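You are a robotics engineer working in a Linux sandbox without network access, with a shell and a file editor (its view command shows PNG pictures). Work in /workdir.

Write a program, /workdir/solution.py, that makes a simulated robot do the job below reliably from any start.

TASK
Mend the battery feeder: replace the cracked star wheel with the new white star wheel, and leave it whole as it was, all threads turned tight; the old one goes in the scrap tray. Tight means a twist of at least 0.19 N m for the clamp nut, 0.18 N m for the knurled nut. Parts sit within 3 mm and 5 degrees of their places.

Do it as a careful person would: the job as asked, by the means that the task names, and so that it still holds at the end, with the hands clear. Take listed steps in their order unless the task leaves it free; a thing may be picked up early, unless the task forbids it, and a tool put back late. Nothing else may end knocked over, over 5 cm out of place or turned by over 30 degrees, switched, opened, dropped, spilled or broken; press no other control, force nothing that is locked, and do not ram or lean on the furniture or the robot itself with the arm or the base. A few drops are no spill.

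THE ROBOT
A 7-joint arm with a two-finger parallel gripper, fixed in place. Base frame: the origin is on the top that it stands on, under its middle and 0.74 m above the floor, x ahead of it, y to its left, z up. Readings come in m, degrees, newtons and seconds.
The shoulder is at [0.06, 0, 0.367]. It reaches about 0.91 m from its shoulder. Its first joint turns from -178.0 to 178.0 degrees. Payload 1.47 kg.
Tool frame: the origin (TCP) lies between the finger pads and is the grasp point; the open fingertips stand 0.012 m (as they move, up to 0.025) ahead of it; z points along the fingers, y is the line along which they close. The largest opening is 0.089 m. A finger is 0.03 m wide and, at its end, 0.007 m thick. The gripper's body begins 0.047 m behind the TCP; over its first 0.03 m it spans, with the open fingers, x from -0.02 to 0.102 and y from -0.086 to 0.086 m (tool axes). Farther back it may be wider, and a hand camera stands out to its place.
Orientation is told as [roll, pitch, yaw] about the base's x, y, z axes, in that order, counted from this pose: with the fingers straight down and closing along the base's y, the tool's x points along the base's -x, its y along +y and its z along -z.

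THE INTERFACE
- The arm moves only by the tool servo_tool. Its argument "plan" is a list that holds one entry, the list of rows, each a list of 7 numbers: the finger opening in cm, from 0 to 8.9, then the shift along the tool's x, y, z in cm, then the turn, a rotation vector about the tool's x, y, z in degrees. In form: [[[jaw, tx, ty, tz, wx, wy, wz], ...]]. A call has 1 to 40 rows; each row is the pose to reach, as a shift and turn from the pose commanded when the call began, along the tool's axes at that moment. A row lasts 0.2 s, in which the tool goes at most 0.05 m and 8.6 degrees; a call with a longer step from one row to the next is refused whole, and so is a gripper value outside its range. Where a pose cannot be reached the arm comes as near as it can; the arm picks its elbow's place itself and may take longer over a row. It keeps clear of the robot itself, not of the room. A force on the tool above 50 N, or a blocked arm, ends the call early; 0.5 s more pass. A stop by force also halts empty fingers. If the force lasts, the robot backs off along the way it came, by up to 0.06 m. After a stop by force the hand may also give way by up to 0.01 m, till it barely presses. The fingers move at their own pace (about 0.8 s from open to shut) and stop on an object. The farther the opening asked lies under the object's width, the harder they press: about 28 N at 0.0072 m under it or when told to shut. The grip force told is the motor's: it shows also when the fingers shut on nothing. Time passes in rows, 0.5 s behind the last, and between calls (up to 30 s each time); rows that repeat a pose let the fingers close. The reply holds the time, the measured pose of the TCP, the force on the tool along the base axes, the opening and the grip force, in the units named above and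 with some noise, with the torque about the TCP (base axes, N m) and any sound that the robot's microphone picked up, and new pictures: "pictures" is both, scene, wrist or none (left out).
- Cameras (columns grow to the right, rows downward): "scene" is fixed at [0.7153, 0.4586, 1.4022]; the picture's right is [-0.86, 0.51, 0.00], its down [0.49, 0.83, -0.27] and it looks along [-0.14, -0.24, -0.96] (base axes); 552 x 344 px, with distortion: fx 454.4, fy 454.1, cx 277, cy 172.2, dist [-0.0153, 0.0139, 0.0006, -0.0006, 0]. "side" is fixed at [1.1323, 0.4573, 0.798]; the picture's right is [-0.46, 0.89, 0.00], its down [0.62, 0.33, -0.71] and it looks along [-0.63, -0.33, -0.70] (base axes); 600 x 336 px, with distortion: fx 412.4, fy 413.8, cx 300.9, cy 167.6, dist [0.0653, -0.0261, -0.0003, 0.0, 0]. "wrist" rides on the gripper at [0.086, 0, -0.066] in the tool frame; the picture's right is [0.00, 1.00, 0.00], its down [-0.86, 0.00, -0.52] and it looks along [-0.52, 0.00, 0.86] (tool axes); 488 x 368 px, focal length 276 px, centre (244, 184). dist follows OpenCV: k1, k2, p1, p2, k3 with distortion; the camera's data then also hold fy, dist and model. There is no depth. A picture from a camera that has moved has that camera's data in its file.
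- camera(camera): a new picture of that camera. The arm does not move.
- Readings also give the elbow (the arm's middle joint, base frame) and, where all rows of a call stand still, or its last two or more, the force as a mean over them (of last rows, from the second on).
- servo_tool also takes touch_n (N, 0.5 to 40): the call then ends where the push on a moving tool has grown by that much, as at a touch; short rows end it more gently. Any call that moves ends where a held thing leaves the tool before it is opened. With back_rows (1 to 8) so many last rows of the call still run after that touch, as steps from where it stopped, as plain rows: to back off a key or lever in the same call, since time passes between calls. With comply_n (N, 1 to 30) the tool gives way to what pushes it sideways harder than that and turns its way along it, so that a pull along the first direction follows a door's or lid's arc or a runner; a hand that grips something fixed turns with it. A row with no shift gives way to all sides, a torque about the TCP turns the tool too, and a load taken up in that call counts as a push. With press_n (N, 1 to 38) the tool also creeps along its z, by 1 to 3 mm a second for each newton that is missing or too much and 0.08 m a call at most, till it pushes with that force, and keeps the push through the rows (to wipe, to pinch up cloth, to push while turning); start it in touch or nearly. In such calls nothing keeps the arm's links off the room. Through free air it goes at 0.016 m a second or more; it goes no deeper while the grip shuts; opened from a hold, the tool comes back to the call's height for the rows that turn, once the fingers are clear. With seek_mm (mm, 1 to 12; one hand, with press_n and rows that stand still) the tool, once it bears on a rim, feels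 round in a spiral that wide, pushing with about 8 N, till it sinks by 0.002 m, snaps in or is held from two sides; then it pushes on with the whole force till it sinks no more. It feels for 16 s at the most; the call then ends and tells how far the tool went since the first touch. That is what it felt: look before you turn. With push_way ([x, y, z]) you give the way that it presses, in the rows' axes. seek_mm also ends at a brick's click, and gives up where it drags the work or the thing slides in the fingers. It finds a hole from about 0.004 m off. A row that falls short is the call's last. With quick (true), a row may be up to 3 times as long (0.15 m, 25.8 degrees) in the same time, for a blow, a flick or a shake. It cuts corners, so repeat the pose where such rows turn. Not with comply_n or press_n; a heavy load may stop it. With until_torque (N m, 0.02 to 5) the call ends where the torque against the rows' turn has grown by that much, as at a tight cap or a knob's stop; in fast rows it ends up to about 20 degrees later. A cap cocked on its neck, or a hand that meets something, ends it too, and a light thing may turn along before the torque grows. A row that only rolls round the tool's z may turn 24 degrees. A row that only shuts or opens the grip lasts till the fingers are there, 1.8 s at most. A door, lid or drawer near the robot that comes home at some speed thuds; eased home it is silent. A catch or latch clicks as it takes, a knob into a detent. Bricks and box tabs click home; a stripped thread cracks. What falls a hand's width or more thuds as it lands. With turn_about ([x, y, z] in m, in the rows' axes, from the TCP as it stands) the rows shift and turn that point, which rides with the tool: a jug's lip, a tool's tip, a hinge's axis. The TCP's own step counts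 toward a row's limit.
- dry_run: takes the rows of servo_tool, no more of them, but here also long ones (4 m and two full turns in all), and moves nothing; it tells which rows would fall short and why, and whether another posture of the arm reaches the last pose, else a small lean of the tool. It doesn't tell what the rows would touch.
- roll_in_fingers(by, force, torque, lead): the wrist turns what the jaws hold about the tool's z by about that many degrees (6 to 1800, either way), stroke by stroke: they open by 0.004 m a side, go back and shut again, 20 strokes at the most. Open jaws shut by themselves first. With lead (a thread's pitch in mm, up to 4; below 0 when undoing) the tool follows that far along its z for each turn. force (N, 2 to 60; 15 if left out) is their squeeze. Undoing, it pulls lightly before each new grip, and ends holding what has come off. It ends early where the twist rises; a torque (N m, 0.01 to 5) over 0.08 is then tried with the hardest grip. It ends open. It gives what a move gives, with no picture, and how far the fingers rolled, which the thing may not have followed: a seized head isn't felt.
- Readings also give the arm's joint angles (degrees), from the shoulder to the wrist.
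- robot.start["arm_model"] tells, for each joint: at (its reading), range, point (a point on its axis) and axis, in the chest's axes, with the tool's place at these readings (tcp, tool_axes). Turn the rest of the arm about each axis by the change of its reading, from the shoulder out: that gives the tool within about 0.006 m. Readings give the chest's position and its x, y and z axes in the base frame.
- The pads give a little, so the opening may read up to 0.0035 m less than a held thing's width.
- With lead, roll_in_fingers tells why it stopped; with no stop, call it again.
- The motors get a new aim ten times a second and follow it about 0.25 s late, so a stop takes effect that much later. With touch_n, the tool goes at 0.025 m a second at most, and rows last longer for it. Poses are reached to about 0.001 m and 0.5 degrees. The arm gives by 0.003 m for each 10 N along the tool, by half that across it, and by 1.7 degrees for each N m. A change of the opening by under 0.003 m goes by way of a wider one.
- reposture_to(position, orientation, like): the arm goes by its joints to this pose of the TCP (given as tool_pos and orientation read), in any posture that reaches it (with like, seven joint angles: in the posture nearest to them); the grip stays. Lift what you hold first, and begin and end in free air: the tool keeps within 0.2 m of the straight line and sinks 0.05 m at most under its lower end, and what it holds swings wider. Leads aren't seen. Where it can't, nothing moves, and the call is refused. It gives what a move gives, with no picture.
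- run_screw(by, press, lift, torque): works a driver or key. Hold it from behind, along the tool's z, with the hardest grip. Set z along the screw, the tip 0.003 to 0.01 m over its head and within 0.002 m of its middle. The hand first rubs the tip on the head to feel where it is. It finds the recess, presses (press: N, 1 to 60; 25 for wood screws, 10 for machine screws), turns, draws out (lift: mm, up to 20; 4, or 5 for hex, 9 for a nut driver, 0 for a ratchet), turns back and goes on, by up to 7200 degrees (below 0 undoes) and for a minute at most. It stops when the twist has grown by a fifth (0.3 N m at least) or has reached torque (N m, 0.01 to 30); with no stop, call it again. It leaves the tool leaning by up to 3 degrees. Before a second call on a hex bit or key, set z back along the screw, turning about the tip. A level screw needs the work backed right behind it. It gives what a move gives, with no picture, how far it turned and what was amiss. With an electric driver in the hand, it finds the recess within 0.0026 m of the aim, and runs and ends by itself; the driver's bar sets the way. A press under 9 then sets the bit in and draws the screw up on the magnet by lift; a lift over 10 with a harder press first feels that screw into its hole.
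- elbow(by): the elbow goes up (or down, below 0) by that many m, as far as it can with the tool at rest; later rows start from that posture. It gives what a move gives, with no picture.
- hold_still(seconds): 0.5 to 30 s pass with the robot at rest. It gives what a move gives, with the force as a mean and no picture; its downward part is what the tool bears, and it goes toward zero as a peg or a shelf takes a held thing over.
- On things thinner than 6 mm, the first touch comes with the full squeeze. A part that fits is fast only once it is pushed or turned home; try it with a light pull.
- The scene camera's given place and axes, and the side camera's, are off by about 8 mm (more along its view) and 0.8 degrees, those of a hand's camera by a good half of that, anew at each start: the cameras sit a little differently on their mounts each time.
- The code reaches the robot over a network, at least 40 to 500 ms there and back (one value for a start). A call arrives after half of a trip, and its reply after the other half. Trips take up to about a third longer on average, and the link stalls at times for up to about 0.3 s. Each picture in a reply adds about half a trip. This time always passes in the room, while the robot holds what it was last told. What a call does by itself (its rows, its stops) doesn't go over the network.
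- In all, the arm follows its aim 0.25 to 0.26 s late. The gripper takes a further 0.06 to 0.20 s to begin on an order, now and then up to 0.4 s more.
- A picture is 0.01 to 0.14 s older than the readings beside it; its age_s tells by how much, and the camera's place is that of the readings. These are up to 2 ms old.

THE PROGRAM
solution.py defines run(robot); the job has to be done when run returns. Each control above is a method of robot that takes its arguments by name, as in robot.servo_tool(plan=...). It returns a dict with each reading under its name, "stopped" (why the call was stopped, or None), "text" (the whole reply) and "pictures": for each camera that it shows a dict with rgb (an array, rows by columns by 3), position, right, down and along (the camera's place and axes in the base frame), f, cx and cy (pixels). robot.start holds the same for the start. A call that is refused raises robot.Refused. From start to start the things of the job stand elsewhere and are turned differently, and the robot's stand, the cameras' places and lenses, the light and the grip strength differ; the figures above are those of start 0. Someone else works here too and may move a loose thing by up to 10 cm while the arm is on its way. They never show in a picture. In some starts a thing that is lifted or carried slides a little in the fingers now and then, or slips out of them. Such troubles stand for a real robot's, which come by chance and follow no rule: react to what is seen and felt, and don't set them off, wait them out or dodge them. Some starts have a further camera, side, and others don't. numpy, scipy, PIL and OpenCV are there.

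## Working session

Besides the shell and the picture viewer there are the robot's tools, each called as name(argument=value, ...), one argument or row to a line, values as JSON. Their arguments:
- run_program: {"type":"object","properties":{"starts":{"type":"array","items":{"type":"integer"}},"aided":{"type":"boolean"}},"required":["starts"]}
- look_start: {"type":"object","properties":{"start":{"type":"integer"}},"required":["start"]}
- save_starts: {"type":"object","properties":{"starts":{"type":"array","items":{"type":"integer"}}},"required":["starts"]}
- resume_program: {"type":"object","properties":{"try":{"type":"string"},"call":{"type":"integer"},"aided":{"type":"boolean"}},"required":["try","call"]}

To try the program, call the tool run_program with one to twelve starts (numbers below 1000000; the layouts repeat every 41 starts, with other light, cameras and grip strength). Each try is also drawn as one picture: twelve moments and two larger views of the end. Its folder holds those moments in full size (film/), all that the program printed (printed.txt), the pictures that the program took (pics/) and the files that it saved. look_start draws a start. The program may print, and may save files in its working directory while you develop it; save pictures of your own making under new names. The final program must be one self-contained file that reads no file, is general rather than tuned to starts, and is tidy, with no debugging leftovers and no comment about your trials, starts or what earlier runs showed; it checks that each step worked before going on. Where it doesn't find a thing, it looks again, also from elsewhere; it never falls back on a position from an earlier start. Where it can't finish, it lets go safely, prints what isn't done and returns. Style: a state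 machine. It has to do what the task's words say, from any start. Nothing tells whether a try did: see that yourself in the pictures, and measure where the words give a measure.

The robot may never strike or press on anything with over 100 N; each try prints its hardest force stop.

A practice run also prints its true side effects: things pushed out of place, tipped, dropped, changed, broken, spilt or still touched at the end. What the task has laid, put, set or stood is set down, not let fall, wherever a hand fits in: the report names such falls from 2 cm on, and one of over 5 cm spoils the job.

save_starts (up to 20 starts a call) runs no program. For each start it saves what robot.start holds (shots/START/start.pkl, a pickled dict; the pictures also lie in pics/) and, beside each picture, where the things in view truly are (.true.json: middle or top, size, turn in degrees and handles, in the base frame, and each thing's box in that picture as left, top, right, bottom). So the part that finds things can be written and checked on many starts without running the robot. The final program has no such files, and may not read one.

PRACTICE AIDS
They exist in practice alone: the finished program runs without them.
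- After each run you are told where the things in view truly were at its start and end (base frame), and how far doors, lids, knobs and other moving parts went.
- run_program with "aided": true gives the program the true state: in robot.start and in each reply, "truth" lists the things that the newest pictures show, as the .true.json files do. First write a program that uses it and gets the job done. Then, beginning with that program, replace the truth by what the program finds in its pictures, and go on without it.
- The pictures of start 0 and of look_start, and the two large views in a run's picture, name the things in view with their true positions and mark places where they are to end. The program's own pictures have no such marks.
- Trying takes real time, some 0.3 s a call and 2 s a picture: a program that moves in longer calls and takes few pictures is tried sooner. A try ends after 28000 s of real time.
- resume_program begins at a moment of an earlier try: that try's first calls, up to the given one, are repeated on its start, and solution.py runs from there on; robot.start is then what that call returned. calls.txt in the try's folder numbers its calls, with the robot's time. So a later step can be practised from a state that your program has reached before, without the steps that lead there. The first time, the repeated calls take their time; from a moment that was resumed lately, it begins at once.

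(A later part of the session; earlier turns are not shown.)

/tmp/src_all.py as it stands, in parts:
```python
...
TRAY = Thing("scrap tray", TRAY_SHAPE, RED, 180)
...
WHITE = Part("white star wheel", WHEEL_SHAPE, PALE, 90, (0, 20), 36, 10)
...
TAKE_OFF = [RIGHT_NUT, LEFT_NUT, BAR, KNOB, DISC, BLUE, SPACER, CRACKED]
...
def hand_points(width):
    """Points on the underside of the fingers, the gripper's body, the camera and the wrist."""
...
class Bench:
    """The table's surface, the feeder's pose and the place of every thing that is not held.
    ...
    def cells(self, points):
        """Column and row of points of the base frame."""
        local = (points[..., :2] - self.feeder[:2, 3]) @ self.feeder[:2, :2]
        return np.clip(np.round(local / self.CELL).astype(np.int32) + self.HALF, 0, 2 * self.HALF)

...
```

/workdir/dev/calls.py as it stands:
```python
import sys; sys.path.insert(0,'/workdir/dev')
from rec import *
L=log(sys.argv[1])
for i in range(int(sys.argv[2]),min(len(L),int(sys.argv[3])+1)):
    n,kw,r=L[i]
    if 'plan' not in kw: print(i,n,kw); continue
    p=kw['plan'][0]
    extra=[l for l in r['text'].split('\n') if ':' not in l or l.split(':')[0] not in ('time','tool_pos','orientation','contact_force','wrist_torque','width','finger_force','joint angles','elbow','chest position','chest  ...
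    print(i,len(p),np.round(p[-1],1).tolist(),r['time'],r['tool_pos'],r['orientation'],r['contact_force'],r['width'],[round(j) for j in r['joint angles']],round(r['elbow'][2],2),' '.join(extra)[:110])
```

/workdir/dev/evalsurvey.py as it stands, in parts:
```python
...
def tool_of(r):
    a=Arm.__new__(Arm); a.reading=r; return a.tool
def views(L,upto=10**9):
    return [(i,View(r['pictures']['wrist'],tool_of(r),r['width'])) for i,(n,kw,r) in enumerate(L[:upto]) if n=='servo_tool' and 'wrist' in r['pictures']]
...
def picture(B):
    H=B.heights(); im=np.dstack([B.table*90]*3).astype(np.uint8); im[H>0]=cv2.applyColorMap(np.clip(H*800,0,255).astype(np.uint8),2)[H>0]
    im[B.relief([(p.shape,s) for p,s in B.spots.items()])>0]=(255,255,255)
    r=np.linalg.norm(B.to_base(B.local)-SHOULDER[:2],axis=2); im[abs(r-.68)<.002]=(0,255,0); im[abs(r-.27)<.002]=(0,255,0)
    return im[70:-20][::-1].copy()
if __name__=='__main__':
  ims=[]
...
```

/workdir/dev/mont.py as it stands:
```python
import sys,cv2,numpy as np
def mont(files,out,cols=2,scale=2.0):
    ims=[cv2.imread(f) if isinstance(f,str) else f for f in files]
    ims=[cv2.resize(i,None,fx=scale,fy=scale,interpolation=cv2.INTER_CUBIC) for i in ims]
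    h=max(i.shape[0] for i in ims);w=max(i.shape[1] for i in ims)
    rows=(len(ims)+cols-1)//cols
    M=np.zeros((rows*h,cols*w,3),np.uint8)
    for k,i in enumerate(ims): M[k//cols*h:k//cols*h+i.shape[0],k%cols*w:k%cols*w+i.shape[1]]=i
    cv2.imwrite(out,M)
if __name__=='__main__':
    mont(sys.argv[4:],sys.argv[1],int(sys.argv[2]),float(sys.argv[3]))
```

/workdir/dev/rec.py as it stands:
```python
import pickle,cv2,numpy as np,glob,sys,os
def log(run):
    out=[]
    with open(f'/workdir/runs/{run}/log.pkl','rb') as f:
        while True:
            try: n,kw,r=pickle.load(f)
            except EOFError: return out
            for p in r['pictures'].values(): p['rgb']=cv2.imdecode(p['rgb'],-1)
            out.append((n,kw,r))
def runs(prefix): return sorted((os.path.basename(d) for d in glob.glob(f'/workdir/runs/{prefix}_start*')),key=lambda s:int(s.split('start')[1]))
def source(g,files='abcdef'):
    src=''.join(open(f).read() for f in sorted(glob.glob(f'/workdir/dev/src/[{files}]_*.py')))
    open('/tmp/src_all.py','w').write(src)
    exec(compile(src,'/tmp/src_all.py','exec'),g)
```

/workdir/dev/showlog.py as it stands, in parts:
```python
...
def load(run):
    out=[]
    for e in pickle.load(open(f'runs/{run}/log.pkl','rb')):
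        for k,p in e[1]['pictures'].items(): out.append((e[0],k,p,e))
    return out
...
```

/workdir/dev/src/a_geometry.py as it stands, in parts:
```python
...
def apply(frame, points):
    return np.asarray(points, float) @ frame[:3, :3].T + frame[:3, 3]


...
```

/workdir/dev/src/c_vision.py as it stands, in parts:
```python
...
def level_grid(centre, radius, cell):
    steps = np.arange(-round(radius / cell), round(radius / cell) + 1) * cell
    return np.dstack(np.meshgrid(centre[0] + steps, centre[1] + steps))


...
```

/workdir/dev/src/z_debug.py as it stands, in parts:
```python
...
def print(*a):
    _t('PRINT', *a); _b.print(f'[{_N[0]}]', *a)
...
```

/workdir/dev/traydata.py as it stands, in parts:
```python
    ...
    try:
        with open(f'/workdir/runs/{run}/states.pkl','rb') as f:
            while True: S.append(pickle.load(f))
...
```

View /workdir/v/m.png

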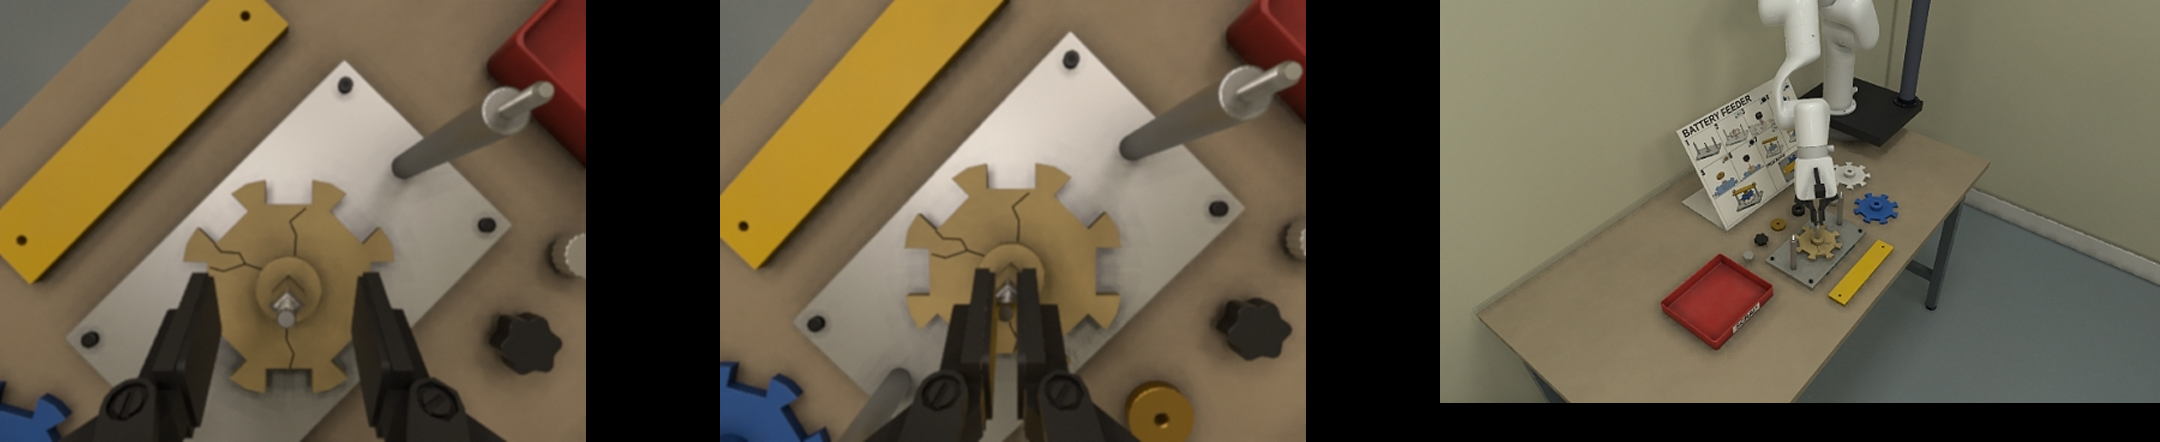

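```bash
cd /workdir && grep -A30 -m1 "PICK_UP white" runs/018_start24/trace.txt | cut -c1-150; python3 dev/calls.py 018_start24 255 268 | cut -c1-200; echo; grep -B3 -A22 -m1 "has left" runs/018_start38/trace.txt | cut -c1-150; grep -B6 -A3 -m1 "no room" runs/018_start38/trace.txt | cut -c1-150;  ls runs/018_start24/pics | tail -6
```

```text
[232 518s] PICK_UP white star wheel seat
[236 526s]   spot white star wheel [240.9, -181.7, 0.0] y62.2 l0.0 sup 0.76
[243 537s] PRINT Trouble: the fingers did not get the white star wheel.
[243 537s] RECOVER white star wheel seat
[245 540s] PICK_UP white star wheel seat
[247 542s]   spot white star wheel [182.8, -101.0, 0.0] y65.0 l0.0 sup 0.71
[251 549s]   spot white star wheel [183.3, -101.7, 0.0] y65.1 l0.0 sup 0.76
[258 559s] FIT white star wheel seat
[259 563s] PRINT Trouble: it found no way there; nothing moved.
[259 563s] RECOVER white star wheel seat
[263 570s] PUT_DOWN white star wheel table
[266 576s]   held white star wheel None in hand None sup 0.27
[268 580s]   feel_down foot 33.8 aim -6.0 F [-1.0, 0.6, -0.4]
[269 582s] PRINT Trouble: there is no room to put the white star wheel down.
[269 582s] RECOVER white star wheel table
[270 583s] PUT_DOWN white star wheel table
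[270 583s] PRINT Trouble: there is no room to put the white star wheel down.
[270 583s] RECOVER white star wheel table
[271 585s] PUT_DOWN white star wheel table
[271 585s] PRINT Trouble: there is no room to put the white star wheel down.
[271 585s] RECOVER white star wheel table
[272 587s] PUT_DOWN white star wheel table
[272 587s] PRINT Trouble: there is no room to put the white star wheel down.
[272 587s] GIVE_UP white star wheel table
[272 587s] PRINT giving up
255 2 [5.0, 0.1, 0.0, 0.0, 0.1, 0.0, -0.0] 555.2 [0.1871, -0.1008, 0.0386] [-0.4, -22.2, -174.7] [-0.6, -0.4, -0.6] 0.05 [-30, 13, -3, 169, -40, 20, 1] 0.64 
256 2 [5.0, 0.0, 0.1, 0.1, -0.3, 0.2, 0.1] 556.4 [0.1867, -0.1014, 0.0376] [0.1, -22.0, -174.9] [-0.8, 0.5, 0.2] 0.05 [-30, 13, -4, 169, -42, 20, 3] 0.64 
257 1 [0.0, 0.0, 0.0, 0.0, 0.0, 0.0, 0.0] 557.9 [0.1867, -0.1013, 0.0376] [0.1, -22.0, -174.9] [-0.1, 0.7, 1.8] 0.0357 [-30, 13, -4, 169, -42, 20, 2] 0.64 
258 3 [0.0, -0.7, 0.0, -1.9, -0.0, -0.0, 0.0] 559.3 [0.1872, -0.101, 0.0574] [0.1, -22.0, -174.9] [-0.1, 0.8, -1.2] 0.0357 [-32, 6, -1, 172, -34, 24, -4] 0.66 
259 13 [0.0, -16.8, 0.1, -41.6, -0.0, -0.0, 0.0] 562.7 [0.1868, -0.1005, 0.5044] [0.1, -22.0, -174.9] [0.6, -0.3, -1.8] 0.0352 [-25, -42, 2, 122, -10, 119, -32] 0.62 
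260 2 [0.0, -0.0, -0.0, 0.0, -0.0, -0.0, 0.0] 564.3 [0.1869, -0.1006, 0.5043] [0.1, -22.0, -174.9] [-0.3, 0.5, -1.5] 0.0352 [-25, -42, 2, 122, -10, 119, -32] 0.62 
261 11 [0.0, 27.4, 23.3, 2.4, 0.1, 22.0, -0.0] 567.4 [0.4521, -0.312, 0.3826] [0.1, 0.0, -174.9] [-0.2, 0.8, -1.0] 0.0352 [-28, 4, -11, 103, 1, 73, -44] 0.65 
262 reposture_to {'position': [0.45181621659897375, -0.3106123828987924, 0.38], 'orientation': [0.0, 0.0, -174.20562862562426], 'like': [-38.40562862562428, 4.236474195399815, 0.0, 103.17224131286152,
263 4 [0.0, -0.0, -0.0, -2.0, 0.0, 0.0, -0.0] 570.3 [0.4516, -0.3104, 0.4002] [-0.2, -0.2, -174.3] [-1.3, -0.4, -1.7] 0.0352 [-28, 4, -11, 100, 1, 76, -45] 0.66 
264 reposture_to {'position': [0.26407825954585745, -0.1951140971565299, 0.21426702017230614], 'orientation': [0.1000000000000065, -21.999999999999993, 119.98383087731106], 'like': [-47.23058681651396
265 7 [0.0, 4.9, -0.0, 12.2, -0.1, 0.0, 0.2] 574.8 [0.2641, -0.1957, 0.0821] [0.0, -21.8, 119.8] [0.4, 1.0, -1.1] 0.0352 [-44, 14, -2, 148, 9, 40, 6] 0.64 
266 2 [0.0, 0.0, 0.0, 0.0, 0.0, 0.0, 0.0] 576.0 [0.2642, -0.1957, 0.0823] [0.0, -21.8, 119.8] [-0.6, 0.1, -1.2] 0.0352 [-44, 14, -2, 148, 9, 40, 6] 0.64 
267 2 [0.0, 0.2, -0.0, 0.6, -0.1, -0.2, 0.0] 578.6 [0.2647, -0.1947, 0.0752] [0.4, -22.2, 119.7] [0.5, 0.4, -1.9] 0.0352 [-44, 15, -2, 148, 9, 39, 6] 0.64 
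268 16 [0.0, 1.6, -0.0, 4.0, 0.0, 0.0, -0.0] 580.1 [0.2643, -0.1941, 0.0714] [0.4, -22.3, 119.7] [-1.0, 0.6, -0.4] 0.0352 [-44, 16, -2, 147, 9, 39, 6] 0.64 stopped in row 3: the force on the tool chan

[48 124s] PUT_DOWN right knurled nut table
[51 131s]   sound: ['heard: thud']
[51 131s]   stop: the held thing left the tool; the commanded pose is now the  [-0.0334, 0.5417, 0.2091] [0.3, -1.0, 0.2] 0.03
[51 131s] PRINT Trouble: the right knurled nut has left the fingers.
[51 131s] RECOVER right knurled nut table
[53 135s] SEARCH right knurled nut table
[55 138s]   spot right knurled nut None sup 0.40
[57 142s]   spot right knurled nut None sup 0.35
[59 147s]   spot right knurled nut None sup 0.42
[61 151s]   spot right knurled nut None sup 0.36
[63 155s]   spot right knurled nut None sup 0.46
[65 159s]   spot right knurled nut None sup 0.48
[67 163s]   spot right knurled nut None sup 0.50
[69 167s]   spot right knurled nut None sup 0.37
[71 171s]   spot right knurled nut None sup 0.30
[73 175s]   spot right knurled nut [238.4, 543.2, 0.0] y11.4 l0.0 sup 0.63
[73 175s] UNSCREW left knurled nut table
[75 180s]   seated left knurled nut [-0.1, -0.4, -0.0] y-0.0 l0.0 sup 0.90
[75 180s]   feeder_in [-0.1, -0.0, 0.0] y0.0 l0.0 sup 0.91
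[91 226s]   resists_pull True
[95 236s]   resists_pull True
[99 248s]   resists_pull True
[102 258s]   resists_pull False
[103 259s] PUT_DOWN left knurled nut table
[107 267s]   held left knurled nut [-0.5, -0.1, -0.0] y3.2 l0.1 in hand [-0.3, -0.4, 28.4] y54.8 l179.9 sup 0.63
[109 272s]   feel_down foot -0.0 aim -6.0 F [-0.4, -0.1, 0.3]
[424 879s] RUN_DOWN left knurled nut seat
[438 935s]   stop: stopped in row 6: the torque grew by the amount asked; the c [0.2626, 0.6592, 0.1515] [0.1, -0.2, 0.1] -0.01
[438 935s] TIGHTEN left knurled nut seat
[451 951s]   seated left knurled nut [-0.1, -0.1, 0.4] y1.9 l0.0 sup 0.82
[451 951s]   twists [-0.02, 0.04, 0.1, 0.17, 0.19, 0.16, 0.17, 0.21, 0.35, 0.32, -0.01, -0.02, -0.01] grip 0.2
[451 951s] PICK_UP right knurled nut seat
[451 951s] PRINT Trouble: the hand has no room to grip the right knurled nut.
[451 951s] RECOVER right knurled nut table
[453 954s] PICK_UP right knurled nut seat
[453 954s] PRINT Trouble: the hand has no room to grip the right knurled nut.
318_scene.json
318_scene.png
319_wrist.json
319_wrist.png
320_side.json
320_side.png
```

```bash
cd /workdir && for r in 018_start7 018_start10 017_start20 015_start35; do echo == $r; grep -B3 -A5 "has left" runs/$r/trace.txt | grep -v "RECOVER\|SEARCH\|PRINT\|sound" | cut -c1-150; done; python3 dev/calls.py 018_start38 48 51 | cut -c1-330; python3 - <<'EOF'
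import sys; sys.path.insert(0,'/workdir/dev')
import rec
L=rec.log('018_start38')
print(L[51][2]['text'][:400])
seen=set()
for i,(n,kw,r) in enumerate(L):
    for t in r.get('truth',[]):
        if t['name']=='knurled nut' and t['centre'][0]<0.05 and str(t['centre']) not in seen: seen.add(str(t['centre'])); print(i,t)
EOF
```

```text
== 018_start7
[309 629s] PICK_UP clamp disc seat
[312 635s]   spot clamp disc [662.5, 89.7, 0.0] y0.0 l0.0 sup 0.84
[317 644s]   stop: stopped in row 3: the held thing left the tool; the commande [0.6618, 0.0896, 0.0445] [0.4, -0.3, -0.4] 0.02
[321 651s]   spot clamp disc [661.5, 90.6, 0.0] y0.0 l0.0 sup 0.79
[321 651s] PICK_UP clamp disc seat
[323 654s]   spot clamp disc [661.3, 90.5, 0.0] y0.0 l0.0 sup 0.82
== 018_start10
[277 632s]   seated spacer [0.1, 0.2, -1.9] y0.0 l0.0 sup 0.88
[277 632s] PICK_UP blue star wheel seat
[281 640s]   spot blue star wheel [714.3, 235.7, 0.0] y-0.2 l0.0 sup 0.82
[292 661s]   spot blue star wheel [712.5, 237.9, 0.0] y-4.5 l0.0 sup 0.75
[292 661s] PICK_UP blue star wheel seat
[294 667s]   spot blue star wheel [712.4, 237.5, 0.0] y85.5 l0.0 sup 0.80
== 017_start20
[368 694s]   spot guard bar [447.6, 271.0, 0.0] y-0.1 l0.0 sup 0.94
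[375 704s] FIT guard bar seat
[376 706s]   stop: stopped in row 5: the held thing left the tool; the commande [0.4467, 0.2721, 0.1804] [0.5, -0.5, -0.8] -0.01
[380 712s]   spot guard bar [446.4, 271.5, 0.0] y-0.4 l0.0 sup 0.94
[380 712s] PICK_UP guard bar seat
[382 716s]   spot guard bar [446.8, 271.5, 0.0] y-0.4 l0.0 sup 0.93
--
[459 857s] FIT right knurled nut seat
[461 861s]   stop: the held thing left the tool; the commanded pose is now the  [0.3445, 0.0534, 0.185] [0.1, 1.1, -0.3] 0.0
[465 867s]   spot right knurled nut [338.2, 22.4, 0.0] y7.1 l0.0 sup 0.89
[465 867s] PICK_UP right knurled nut seat
[468 874s]   spot right knurled nut [338.6, 22.8, 0.0] y7.7 l0.0 sup 0.91
== 015_start35
[365 772s]   spot guard bar [54.7, 579.4, 0.0] y44.6 l0.0 sup 0.94
[372 783s] FIT guard bar seat
[373 785s]   stop: stopped in row 5: the held thing left the tool; the commande [0.0538, 0.5779, 0.1794] [-0.3, -0.2, 0.2] 0.0
[377 792s]   spot guard bar [56.8, 581.3, 0.0] y45.4 l0.0 sup 0.95
[377 792s] PICK_UP guard bar seat
[379 796s]   spot guard bar [57.1, 581.0, 0.0] y45.5 l0.0 sup 0.94
48 4 [0.0, -0.0, -0.0, -1.2, -0.0, -0.0, -0.0] 123.6 [0.1176, 0.5155, 0.1761] [-0.3, -0.3, 84.9] [0.6, 0.7, -0.3] 0.027 [27, 40, 63, 114, -45, 55, -151] 0.58 
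49 2 [0.0, -0.0, -0.0, -2.3, 0.0, -0.0, 0.0] 124.9 [0.1177, 0.5147, 0.1999] [-0.2, -0.3, 84.9] [0.7, -0.1, -0.4] 0.027 [25, 38, 66, 113, -43, 57, -152] 0.58 
50 2 [0.0, -0.0, -0.0, -1.4, 0.0, -0.0, 0.0] 126.1 [0.1183, 0.5156, 0.2129] [-0.3, -0.3, 84.9] [0.0, -0.6, -0.1] 0.027 [25, 37, 68, 113, -41, 58, -153] 0.59 
51 reposture_to {'position': [-0.03890822218683448, 0.5445922027399135, 0.2147304222831925], 'orientation': [-0.4000000000000006, 0.0, -156.3244388502905], 'like': [100.26246063911381, 22.6540669964975, 0.0, 106.50087205000787, 0.11439193455431475, 50.45603334788802, 76.51408281539892]}
time: 131.3
tool_pos: [-0.0334, 0.5417, 0.2091]
orientation: [-0.5, -0.3, -148.6]
contact_force: [0.3, -1.0, 0.2]
wrist_torque: [0.01, -0.01, 0.03]
width: 0.0
finger_force: 23.1
joint angles: [96.3, 22.6, 3.7, 107.7, -1.2, 49.4, 69.1]
elbow: [0.0394, 0.1603, 0.6181]
chest position: [0.0001, -0.0001, 0.367]
chest axes: [[1.0, 0.0, 0.0], [0.0, 1.0, 0.0], [0.0, 0.0, 1.0]]
heard: thud
stopped: the hel
51 {'name': 'knurled nut', 'centre': [-0.194, 0.243, 0.013], 'size': [0.028, 0.028, 0.019], 'yaw': 101.0, 'tilt': 90, 'foot_top_z': [-0.004, 0.03]}
```

```bash
cd /workdir && ls runs/018_start24/pics | grep png | tail -8 | tr '\n' ' '; P=runs/018_start24/pics; F=$(ls $P/*wrist.png | tail -3); python3 dev/mont.py v/m.png 3 1.15 $F $P/318_scene.png $P/320_side.png; python3 dev/calls.py 018_start24 268 273 | cut -c1-200; python3 - <<'EOF'
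import sys; sys.path.insert(0,'/workdir/dev')
import rec
L=rec.log('018_start24')
for i in (251,266,274):
    print(i,[(t['centre'],t['yaw'],t['tilt']) for t in L[i][2].get('truth',[]) if t['name']=='star wheel'])
EOF
```

```text
273_wrist.png 278_wrist.png 289_wrist.png 293_wrist.png 310_wrist.png 318_scene.png 319_wrist.png 320_side.png 268 16 [0.0, 1.6, -0.0, 4.0, 0.0, 0.0, -0.0] 580.1 [0.2643, -0.1941, 0.0714] [0.4, -22.3, 119.7] [-1.0, 0.6, -0.4] 0.0352 [-44, 16, -2, 147, 9, 39, 6] 0.64 stopped in row 3: the force on the tool chan
269 4 [0.0, -1.1, 0.0, -2.8, 0.0, 0.0, 0.0] 581.7 [0.264, -0.195, 0.1026] [0.4, -22.2, 119.7] [0.4, -0.1, -0.4] 0.0352 [-44, 10, -3, 148, 8, 44, 7] 0.65 
270 4 [0.0, -0.8, 0.0, -1.9, 0.0, 0.0, -0.0] 583.4 [0.2653, -0.1949, 0.1224] [0.4, -22.2, 119.7] [0.1, -0.5, -1.4] 0.0352 [-44, 6, -3, 148, 7, 48, 8] 0.65 
271 4 [0.0, -0.8, 0.0, -1.9, 0.0, 0.0, -0.0] 585.1 [0.2645, -0.1943, 0.1418] [0.4, -22.2, 119.7] [-0.4, -0.4, 0.2] 0.0352 [-44, 2, -3, 148, 6, 52, 9] 0.66 
272 4 [0.0, -0.8, 0.0, -1.9, 0.0, 0.0, -0.0] 586.8 [0.2641, -0.194, 0.1621] [0.4, -22.2, 119.7] [0.5, 0.1, -1.7] 0.0352 [-43, -1, -3, 147, 6, 56, 9] 0.66 
273 camera {'camera': 'scene'}
251 [([0.184, -0.102, 0.011], -115.0, 0), ([0.378, -0.103, 0.011], 165.0, 0)]
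266 [([0.265, -0.196, 0.055], -179.0, 33), ([0.378, -0.103, 0.011], 165.0, 0)]
274 [([0.264, -0.194, 0.134], -179.0, 32), ([0.378, -0.103, 0.011], 165.0, 0)]
```

View /workdir/v/m.png

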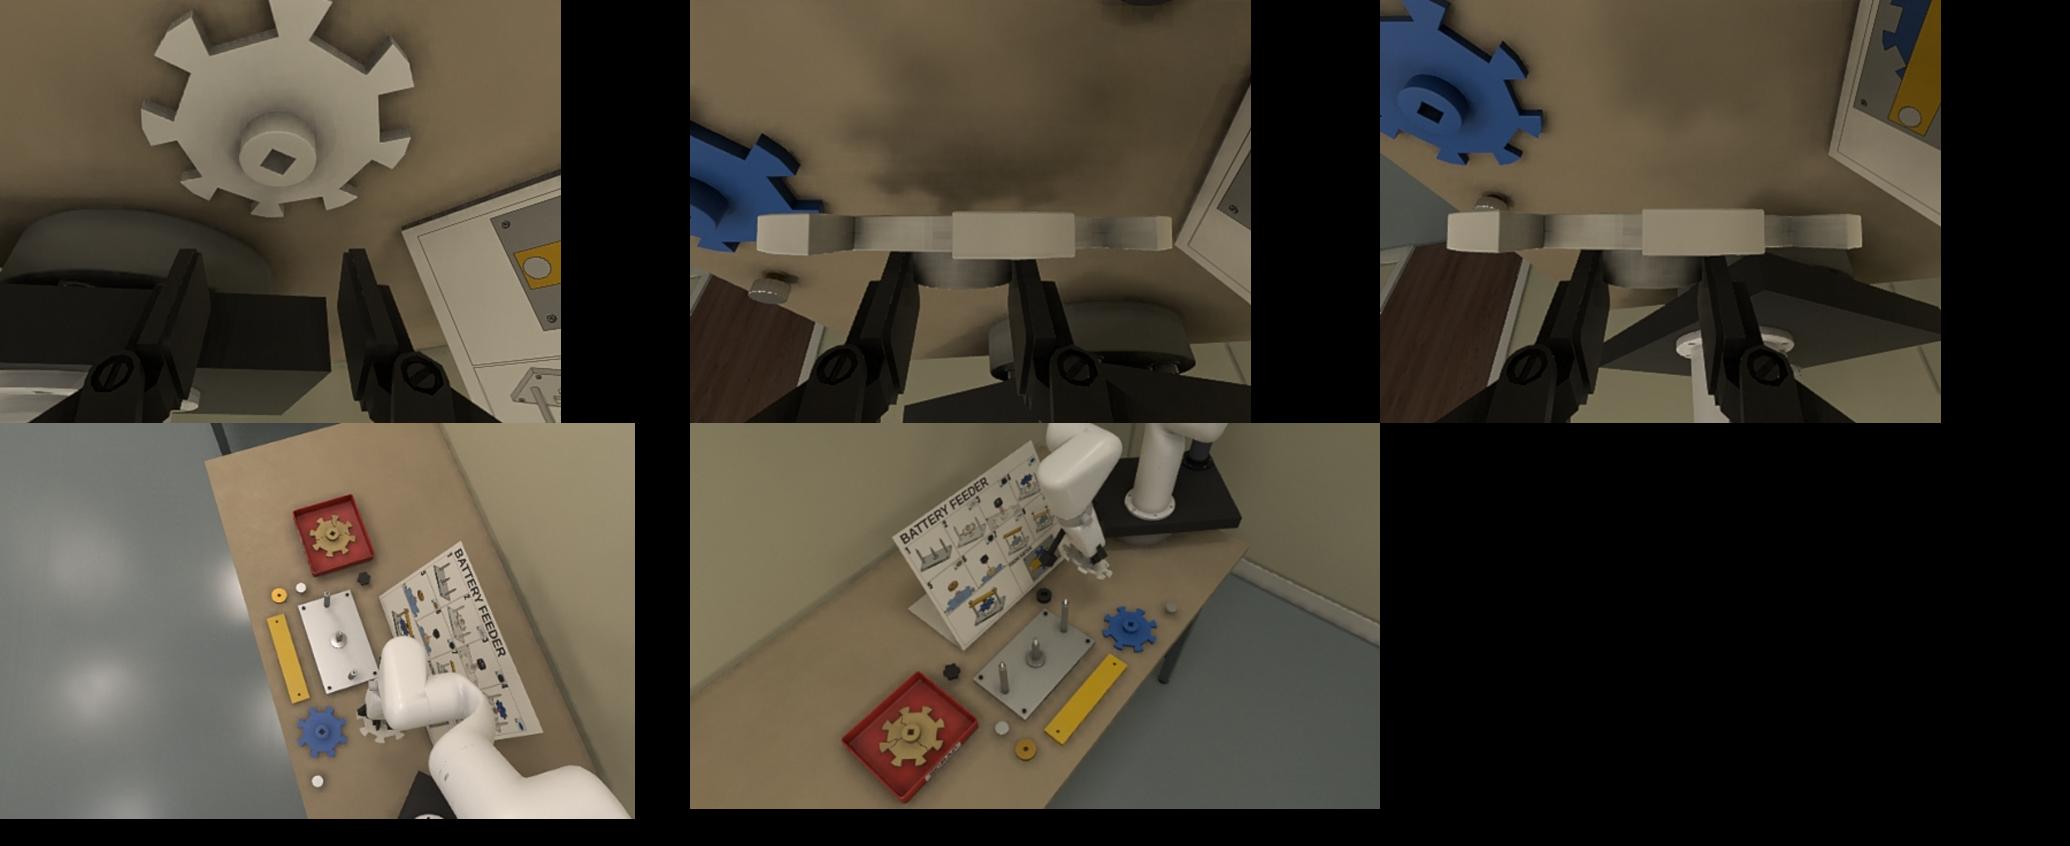

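```bash
cd /workdir && grep -B5 -A9 "in the way" runs/018_start12/trace.txt | cut -c1-150; python3 dev/calls.py 018_start12 202 208 | cut -c1-200; echo; grep -B3 -A3 "no way" runs/018_start13/trace.txt | cut -c1-150; python3 dev/calls.py 018_start13 139 146 | cut -c1-330;  cat > dev/showmap.py <<'EOF'
import sys,pickle,zlib; sys.path.insert(0,'/workdir/dev')
from evalsurvey import *
TH={t.name:t for t in TAKE_OFF+[WHITE,TRAY]}
def states(run):
    S=[]
    try:
        with open(f'/workdir/runs/{run}/states.pkl','rb') as f:
            while True: S.append(pickle.load(f))
    except EOFError: return S
def bench_at(run,call):
    s=[s for s in states(run) if s['call']<=call and 'feeder' in s][-1]
    B=Bench.__new__(Bench); B.feeder=s['feeder']; B.table_tint=s['tint']; B.local=level_grid((0,0),B.HALF*B.CELL,B.CELL)
    B.places={TH[n]:p for n,p in s['places'].items()}; B.spots={TH[n]:p for n,p in s['spots'].items()}; B.fitted={TH[n] for n in s['fitted']}
    B.table,B.fixtures=pickle.loads(zlib.decompress(s['maps']))
    return B,s
if __name__=='__main__':
    run,call=sys.argv[1],int(sys.argv[2]); L=rec.log(run); B,s=bench_at(run,call); im=picture(B)
    for c in B.cells(apply(tool_of(L[call][2]),hand_points(L[call][2]['width']))): im[len(im)-1-(c[1]-70),c[0]]=(255,0,255)
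    V=[v for i,v in views(L) if i<=call][-1]
    mont([im[60:,80:-80].repeat(2,0).repeat(2,1),V.rgb[...,::-1].astype(np.uint8)],'v/m.png',2,1.2)
EOF
python3 dev/showmap.py 018_start12 207
```

```text
[195 414s]   seated spacer [0.1, -0.2, -1.0] y0.0 l0.0 sup 0.81
[201 423s] PUT_DOWN spacer table
[205 428s]   held spacer [-0.1, -0.1, -0.1] y0.0 l0.0 in hand [0.6, -0.1, 27.0] y149.9 l179.6 sup 0.82
[207 432s]   stop: stopped in row 13: the arm was blocked (forearm on something [0.7062, 0.08, 0.0584] [-0.6, -0.8, -0.4] 0.01
[207 432s]   feel_down foot 31.5 aim -6.0 F [-0.6, -0.8, -0.4]
[208 434s] PRINT Trouble: something is in the way of the spacer.
[208 434s] RECOVER spacer table
[209 435s] PUT_DOWN spacer table
[213 442s]   held spacer [-0.3, -0.2, 0.0] y0.0 l0.1 in hand [0.8, -0.4, 26.9] y149.9 l179.7 sup 0.81
[215 447s]   feel_down foot 0.1 aim -6.0 F [0.2, -0.2, -0.3]
[218 451s]   spot spacer [187.8, 341.7, 0.0] y0.0 l0.0 sup 0.83
[222 458s]   spot scrap tray [841.5, 198.9, 0.0] y-0.1 l0.0 sup 0.75
[222 458s] PICK_UP cracked star wheel tray
[226 468s]   seated cracked star wheel [-0.0, 0.1, -0.1] y-0.3 l0.0 sup 0.85
[233 480s] PUT_DOWN cracked star wheel tray
202 2 [0.0, -0.0, 0.0, -1.3, 0.0, 0.0, 0.0] 424.0 [0.5503, 0.2796, 0.1433] [0.1, -0.3, 149.8] [-0.1, 0.3, -0.6] 0.0372 [31, 32, -2, 105, 2, 43, 59] 0.58 
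203 reposture_to {'position': [0.6898906449896786, 0.07855705691990972, 0.1429395619236053], 'orientation': [0.1000000000000065, -0.39999999999998787, 164.798963561794], 'like': [7.0911278801473205, 4
204 4 [0.0, 0.2, 0.0, 7.1, -0.1, 0.3, 0.1] 427.0 [0.691, 0.079, 0.0712] [-0.1, -0.2, 164.8] [0.3, 0.0, 0.0] 0.0372 [8, 52, -1, 83, 2, 45, 21] 0.51 
205 2 [0.0, 0.0, 0.0, 0.0, 0.0, 0.0, 0.0] 428.1 [0.691, 0.079, 0.0716] [-0.1, -0.2, 164.8] [0.0, 0.1, -0.2] 0.0372 [8, 52, -1, 83, 2, 45, 21] 0.51 
206 2 [0.0, -0.1, 0.1, 0.7, -0.2, -0.2, 0.0] 429.3 [0.6902, 0.0784, 0.0652] [0.4, 0.0, 164.8] [0.2, 0.1, -0.2] 0.0372 [8, 53, -2, 83, 1, 44, 22] 0.5 
207 16 [0.0, -0.0, -0.0, 4.4, 0.0, -0.0, 0.0] 432.3 [0.7062, 0.08, 0.0584] [-0.5, 2.4, 164.8] [-0.6, -0.8, -0.4] 0.0372 [8, 55, -2, 81, 1, 42, 22] 0.49 the forearm leant on something, up to 56 N harde
208 5 [0.0, 0.1, -0.0, -3.0, 0.0, 0.0, 0.0] 433.9 [0.7053, 0.081, 0.0867] [-0.4, 2.3, 164.8] [0.0, 0.4, -0.5] 0.0372 [9, 52, -2, 82, 1, 45, 22] 0.51 the forearm leant on something, up to 5 N hardest p

[137 303s]   resists_pull True
[140 312s]   resists_pull False
[141 313s] PUT_DOWN clamp nut table
[142 315s] PRINT Trouble: it found no way there; nothing moved.
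[142 315s] RECOVER clamp nut table
[146 321s] PUT_DOWN clamp nut table
[149 326s]   held clamp nut [-0.3, -0.0, -0.0] y26.6 l0.1 in hand [-0.2, -0.3, 28.7] y34.2 l179.8 sup 0.94
139 14 [0.0, 0.0, 0.0, -0.1, 0.0, 0.0, -300.0] 310.8 [0.1907, 0.5156, 0.1265] [0.2, -0.5, 80.9] [0.9, 1.7, -0.3] 0.0362 [22, 50, 61, 110, -55, 54, -150] 0.53 
140 4 [0.0, 0.0, 0.0, -0.4, 0.0, 0.0, 0.0] 312.1 [0.1904, 0.5147, 0.1297] [0.3, -0.2, 80.8] [0.4, -0.2, 0.0] 0.0362 [22, 50, 61, 110, -55, 55, -150] 0.53 
141 3 [0.0, -0.0, 0.0, -1.2, 0.0, -0.0, 0.0] 313.3 [0.1903, 0.5149, 0.1417] [0.3, -0.2, 80.8] [-0.9, -0.1, 0.4] 0.0362 [21, 49, 62, 110, -53, 56, -151] 0.54 
142 4 [0.0, -0.0, 0.0, -9.4, 0.0, -0.0, 0.0] 314.8 [0.1897, 0.5165, 0.2361] [0.3, -0.2, 80.8] [0.1, 0.6, 0.3] 0.0362 [16, 42, 72, 108, -44, 65, -156] 0.58 
143 4 [0.0, -0.0, 0.1, -10.4, 0.0, -0.0, 0.0] 316.3 [0.1887, 0.5155, 0.3429] [0.2, -0.2, 80.9] [0.1, 0.0, -0.9] 0.0362 [12, 36, 81, 99, -36, 78, -160] 0.6 
144 3 [0.0, 3.1, 0.3, -3.7, 0.2, 0.2, -0.0] 317.4 [0.1812, 0.4846, 0.3772] [0.0, 0.2, 80.9] [-0.2, 0.3, 0.2] 0.0362 [3, 32, 90, 102, -32, 80, -162] 0.62 
145 reposture_to {'position': [0.18111281027236784, 0.48510997432327596, 0.38], 'orientation': [0.0, 0.0, 15.98206439909967], 'like': [75.98206439909967, 4.236474195399828, 0.0, 103.17224131286152, -4.757886248798867e-16, 72.59128449173865, -120.00000000000001]}
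146 4 [0.0, -0.0, 0.0, -2.0, -0.0, 0.0, -0.0] 321.4 [0.1802, 0.4852, 0.3999] [0.1, -0.1, 16.2] [0.2, 1.7, 1.1] 0.0362 [74, 4, 3, 100, 0, 76, -120] 0.65 
```

View /workdir/v/m.png

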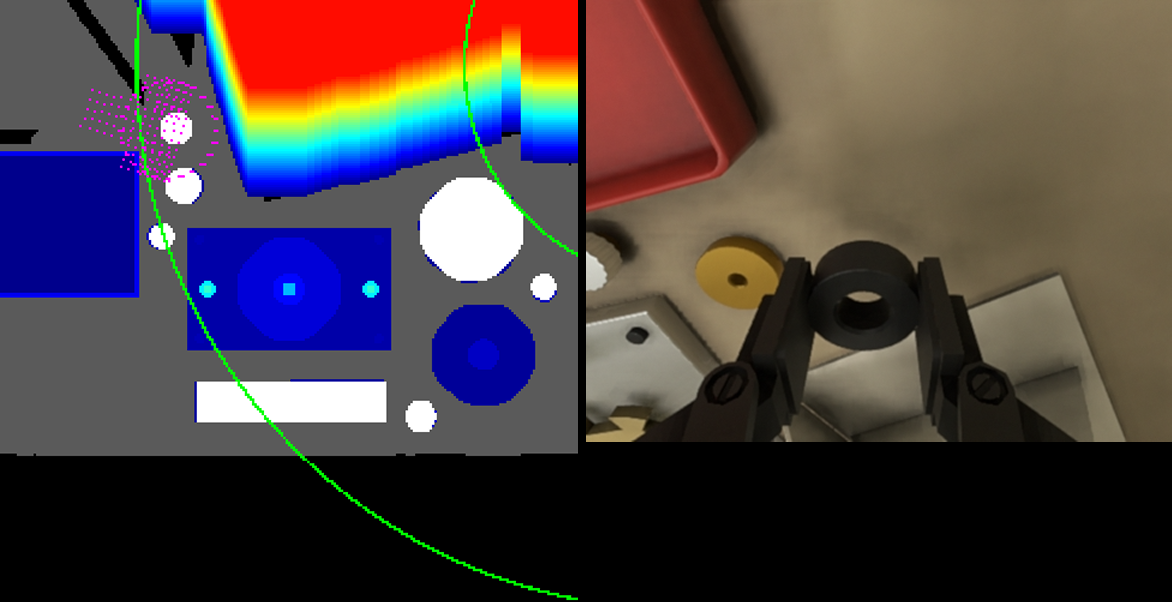

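```bash
cd /workdir && cat > /tmp/t.py <<'EOF'
import sys,pickle,re; sys.path.insert(0,'/workdir/dev')
import rec,numpy as np
def raw(run):
    out=[]
    with open(f'/workdir/runs/{run}/log.pkl','rb') as f:
        while True:
            try: out.append(pickle.load(f))
            except EOFError: return out
for run in rec.runs('018')+rec.runs('017'):
    L=raw(run)
    o=[(i,l[:70]) for i,(n,kw,r) in enumerate(L) for l in r['text'].split('\n') if 'leant' in l or 'brush' in l or 'touched' in l]
    j3=np.array([r['joint angles'][2] for n,kw,r in L]); ez=np.array([r['elbow'][2] for n,kw,r in L])
    print(run,o[:3],'max j3',abs(j3).max(),'min elbow z',ez.min())
L=raw('018_start13')
for i in range(118,141): print(i,[round(j) for j in L[i][2]['joint angles']],L[i][2]['elbow'][2],end='; ')
print([l for l in L[207][2]['text'].split('\n')])
print([l for l in raw('018_start12')[207][2]['text'].split('\n')][-4:])
EOF
python3 /tmp/t.py; cat dev/src/t_posture.py | head -40
```

```text
def run(robot):
    arm = Arm(robot)
    def show(tag, t0=[0]):
        r = arm.reading
        print(tag, round(r['time'] - t0[0], 1), r['tool_pos'], r['orientation'], [round(j) for j in r['joint angles']], r['elbow'], r['text'].split('\n')[-1][:90] if 'chest' not in r['text'].split('\n')[-1] else ''); t0[0] = r['time']
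    def repost(goal):
        like = [azimuth(goal[:3, 3]), 20, 0, 110, 0, 50, wrist_angle(goal)]
        o = Rotation.from_matrix((goal @ inverse(DOWN))[:3, :3]).as_euler('xyz', degrees=True)
        try: arm.reading = robot.reposture_to(position=goal[:3, 3].tolist(), orientation=o.tolist(), like=like)
        except robot.Refused as e: print('refused', e)
        show('repost')
    def elbow():
        try: arm.reading = robot.elbow(by=0.3)
        except robot.Refused as e: print('refused', e)
        show('elbow')
    az = azimuth(arm.tool[:3, 3])
    def at(r, z, w, d=0, tilt=0):
        x, y = apply(upright(*SHOULDER[:2], 0, az + d), (r, 0, 0))[:2]
        return hand_at(x, y, z, w, tilt)
    def strokes():
        for _ in range(2):
            arm.roll(150 - arm.reading['joint angles'][6]); show(' +')
            arm.roll(-300); show(' -')
    show('start'); repost(arm.tool)
    arm.follow(arm.route(at(0.55, 0.3, 100))); show('route'); strokes(); elbow()
    arm.follow(arm.route(at(0.32, 0.2, 100))); show('route'); strokes(); elbow(); repost(arm.tool)
    repost(at(0.6, 0.33, 100, 10)); repost(at(0.6, 0.33, 100, 0)); repost(at(0.4, 0.33, -100, 0))
    arm.follow(arm.route(at(0.22, 0.2, -100))); show('route'); elbow()
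    arm.follow(arm.route(at(0.22, 0.2, 100))); show('route'); elbow(); repost(arm.tool)Traceback (most recent call last):
  File "/tmp/t.py", line 12, in <module>
    j3=np.array([r['joint angles'][2] for n,kw,r in L]); ez=np.array([r['elbow'][2] for n,kw,r in L])
                 ~^^^^^^^^^^^^^^^^
KeyError: 'joint angles'
```

```bash
cd /workdir && sed -i "s/for n,kw,r in L\])/for n,kw,r in L if 'elbow' in r])/g" /tmp/t.py && python3 /tmp/t.py; grep elbow runs/01[0-6]*/printed.txt | head -8 | cut -c1-220
```

```text
018_start2 [] max j3 64.8 min elbow z 0.4687
018_start6 [] max j3 65.2 min elbow z 0.336
018_start7 [] max j3 71.5 min elbow z 0.3579
018_start10 [] max j3 77.1 min elbow z 0.4122
018_start12 [(207, 'the forearm leant on something, up to 56 N'), (208, 'the forearm leant on something, up to 5 N')] max j3 65.4 min elbow z 0.3776
018_start13 [] max j3 90.5 min elbow z 0.407
018_start15 [] max j3 68.0 min elbow z 0.3753
018_start16 [] max j3 68.1 min elbow z 0.3604
018_start17 [] max j3 69.1 min elbow z 0.3691
018_start19 [] max j3 66.9 min elbow z 0.3825
018_start24 [] max j3 64.5 min elbow z 0.3908
018_start38 [] max j3 67.5 min elbow z 0.3377
017_start3 [] max j3 68.1 min elbow z 0.3866
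017_start5 [] max j3 63.6 min elbow z 0.3894
017_start11 [] max j3 61.8 min elbow z 0.4682
017_start20 [] max j3 66.1 min elbow z 0.4354
017_start24 [] max j3 47.9 min elbow z 0.6221
017_start32 [] max j3 77.6 min elbow z 0.4364
017_start36 [] max j3 66.1 min elbow z 0.3582
017_start38 [] max j3 67.5 min elbow z 0.4341
118 [76, 27, 0, 114, 0, 40, 150] 0.6028; 119 [76, 29, 0, 114, 0, 36, 150] 0.5978; 120 [76, 30, 0, 114, 0, 37, 150] 0.5964; 121 [76, 30, 0, 114, 0, 37, 150] 0.5951; 122 [75, 30, 0, 114, 0, 36, 150] 0.5945; 123 [26, 47, 55, 111, -50, 50, -118] 0.5465; 124 [71, 29, 5, 114, -4, 37, 121] 0.5956; 125 [24, 50, 59, 110, -54, 53, -148] 0.5362; 126 [70, 30, 6, 114, -5, 36, 119] 0.5988; 127 [24, 50, 59, 110, -55, 54, -150] 0.5382; 128 [69, 29, 7, 114, -5, 37, 119] 0.5981; 129 [24, 50, 59, 110, -54, 54, -150] 0.5357; 130 [69, 29, 6, 114, -5, 37, 119] 0.5967; 131 [23, 50, 60, 110, -55, 55, -149] 0.5329; 132 [23, 50, 60, 110, -55, 55, -149] 0.5348; 133 [23, 50, 60, 110, -55, 54, -149] 0.5348; 134 [69, 29, 7, 114, -5, 37, 119] 0.5964; 135 [23, 51, 60, 110, -55, 55, -150] 0.5317; 136 [23, 51, 60, 110, -55, 55, -150] 0.5324; 137 [23, 51, 60, 110, -55, 55, -150] 0.5324; 138 [69, 29, 7, 114, -5, 37, 119] 0.5987; 139 [22, 50, 61, 110, -55, 54, -150] 0.5331; 140 [22, 50, 61, 110, -55, 55, -150] 0.5347; ['time: 416.2', 'tool_pos: [0.0188, 0.4287, 0.0269]', 'orientation: [-0.3, 0.0, -30.1]', 'contact_force: [0.5, -0.1, 1.0]', 'wrist_torque: [0.01, 0.0, 0.03]', 'width: 0.0378', 'finger_force: 28.2', 'joint angles: [93.2, 31.9, 1.7, 134.4, -3.1, 14.1, -52.3]', 'elbow: [0.0492, 0.1972, 0.5882]', "joints allow a turn about the tool's z of: [250.0, -170.0]", 'chest position: [-0.0003, -0.0, 0.3671]', 'chest axes: [[1.0, 0.0, 0.0], [0.0, 1.0, 0.0], [0.0, 0.0, 1.0]]', "stopped in row 15: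 the force on the tool changed by as much as was asked; the commanded pose now lies on the row's line, as far along as the tool got"]
['chest axes: [[1.0, 0.0, 0.0001], [0.0, 1.0, 0.0], [-0.0001, 0.0, 1.0]]', 'hardest press of base, trunk or arm so far: 56 N', 'stops so far: 1', 'stopped in row 13: the arm was blocked (forearm on something outside); the commanded pose is now the measured one']
runs/012_start1/printed.txt:elbow: [0.2485, 0.1756, 0.5129]
runs/012_start3/printed.txt:elbow: [0.3422, 0.0865, 0.4013]
runs/012_start5/printed.txt:elbow: [0.3586, 0.0227, 0.3877]
runs/012_start8/printed.txt:elbow: [0.1385, 0.2601, 0.4831]
runs/016_start3/printed.txt:elbow 1.5 [0.5819, -0.1741, 0.3001] [-0.1, 0.1, -24.7] [-40, 18, 25, 100, -8, 64, -168] [0.1776, -0.0716, 0.6318] 
runs/016_start3/printed.txt:elbow 0.9 [0.3631, -0.1016, 0.1998] [-0.1, 0.0, -43.8] [-4, -17, -16, 157, -7, 40, -149] [0.0207, -0.0113, 0.6633] 
runs/016_start3/printed.txt:elbow 0.9 [0.268, -0.0695, 0.1985] [-0.4, 0.0, -98.9] [-18, -43, -1, 175, -1, 48, -99] [-0.0941, 0.0483, 0.6135] 
runs/016_start3/printed.txt:elbow 1.3 [0.2683, -0.0698, 0.2002] [-0.1, 0.1, 61.6] [-21, -44, 3, 175, 3, 49, 98] [-0.093, 0.0607, 0.6138] 
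```

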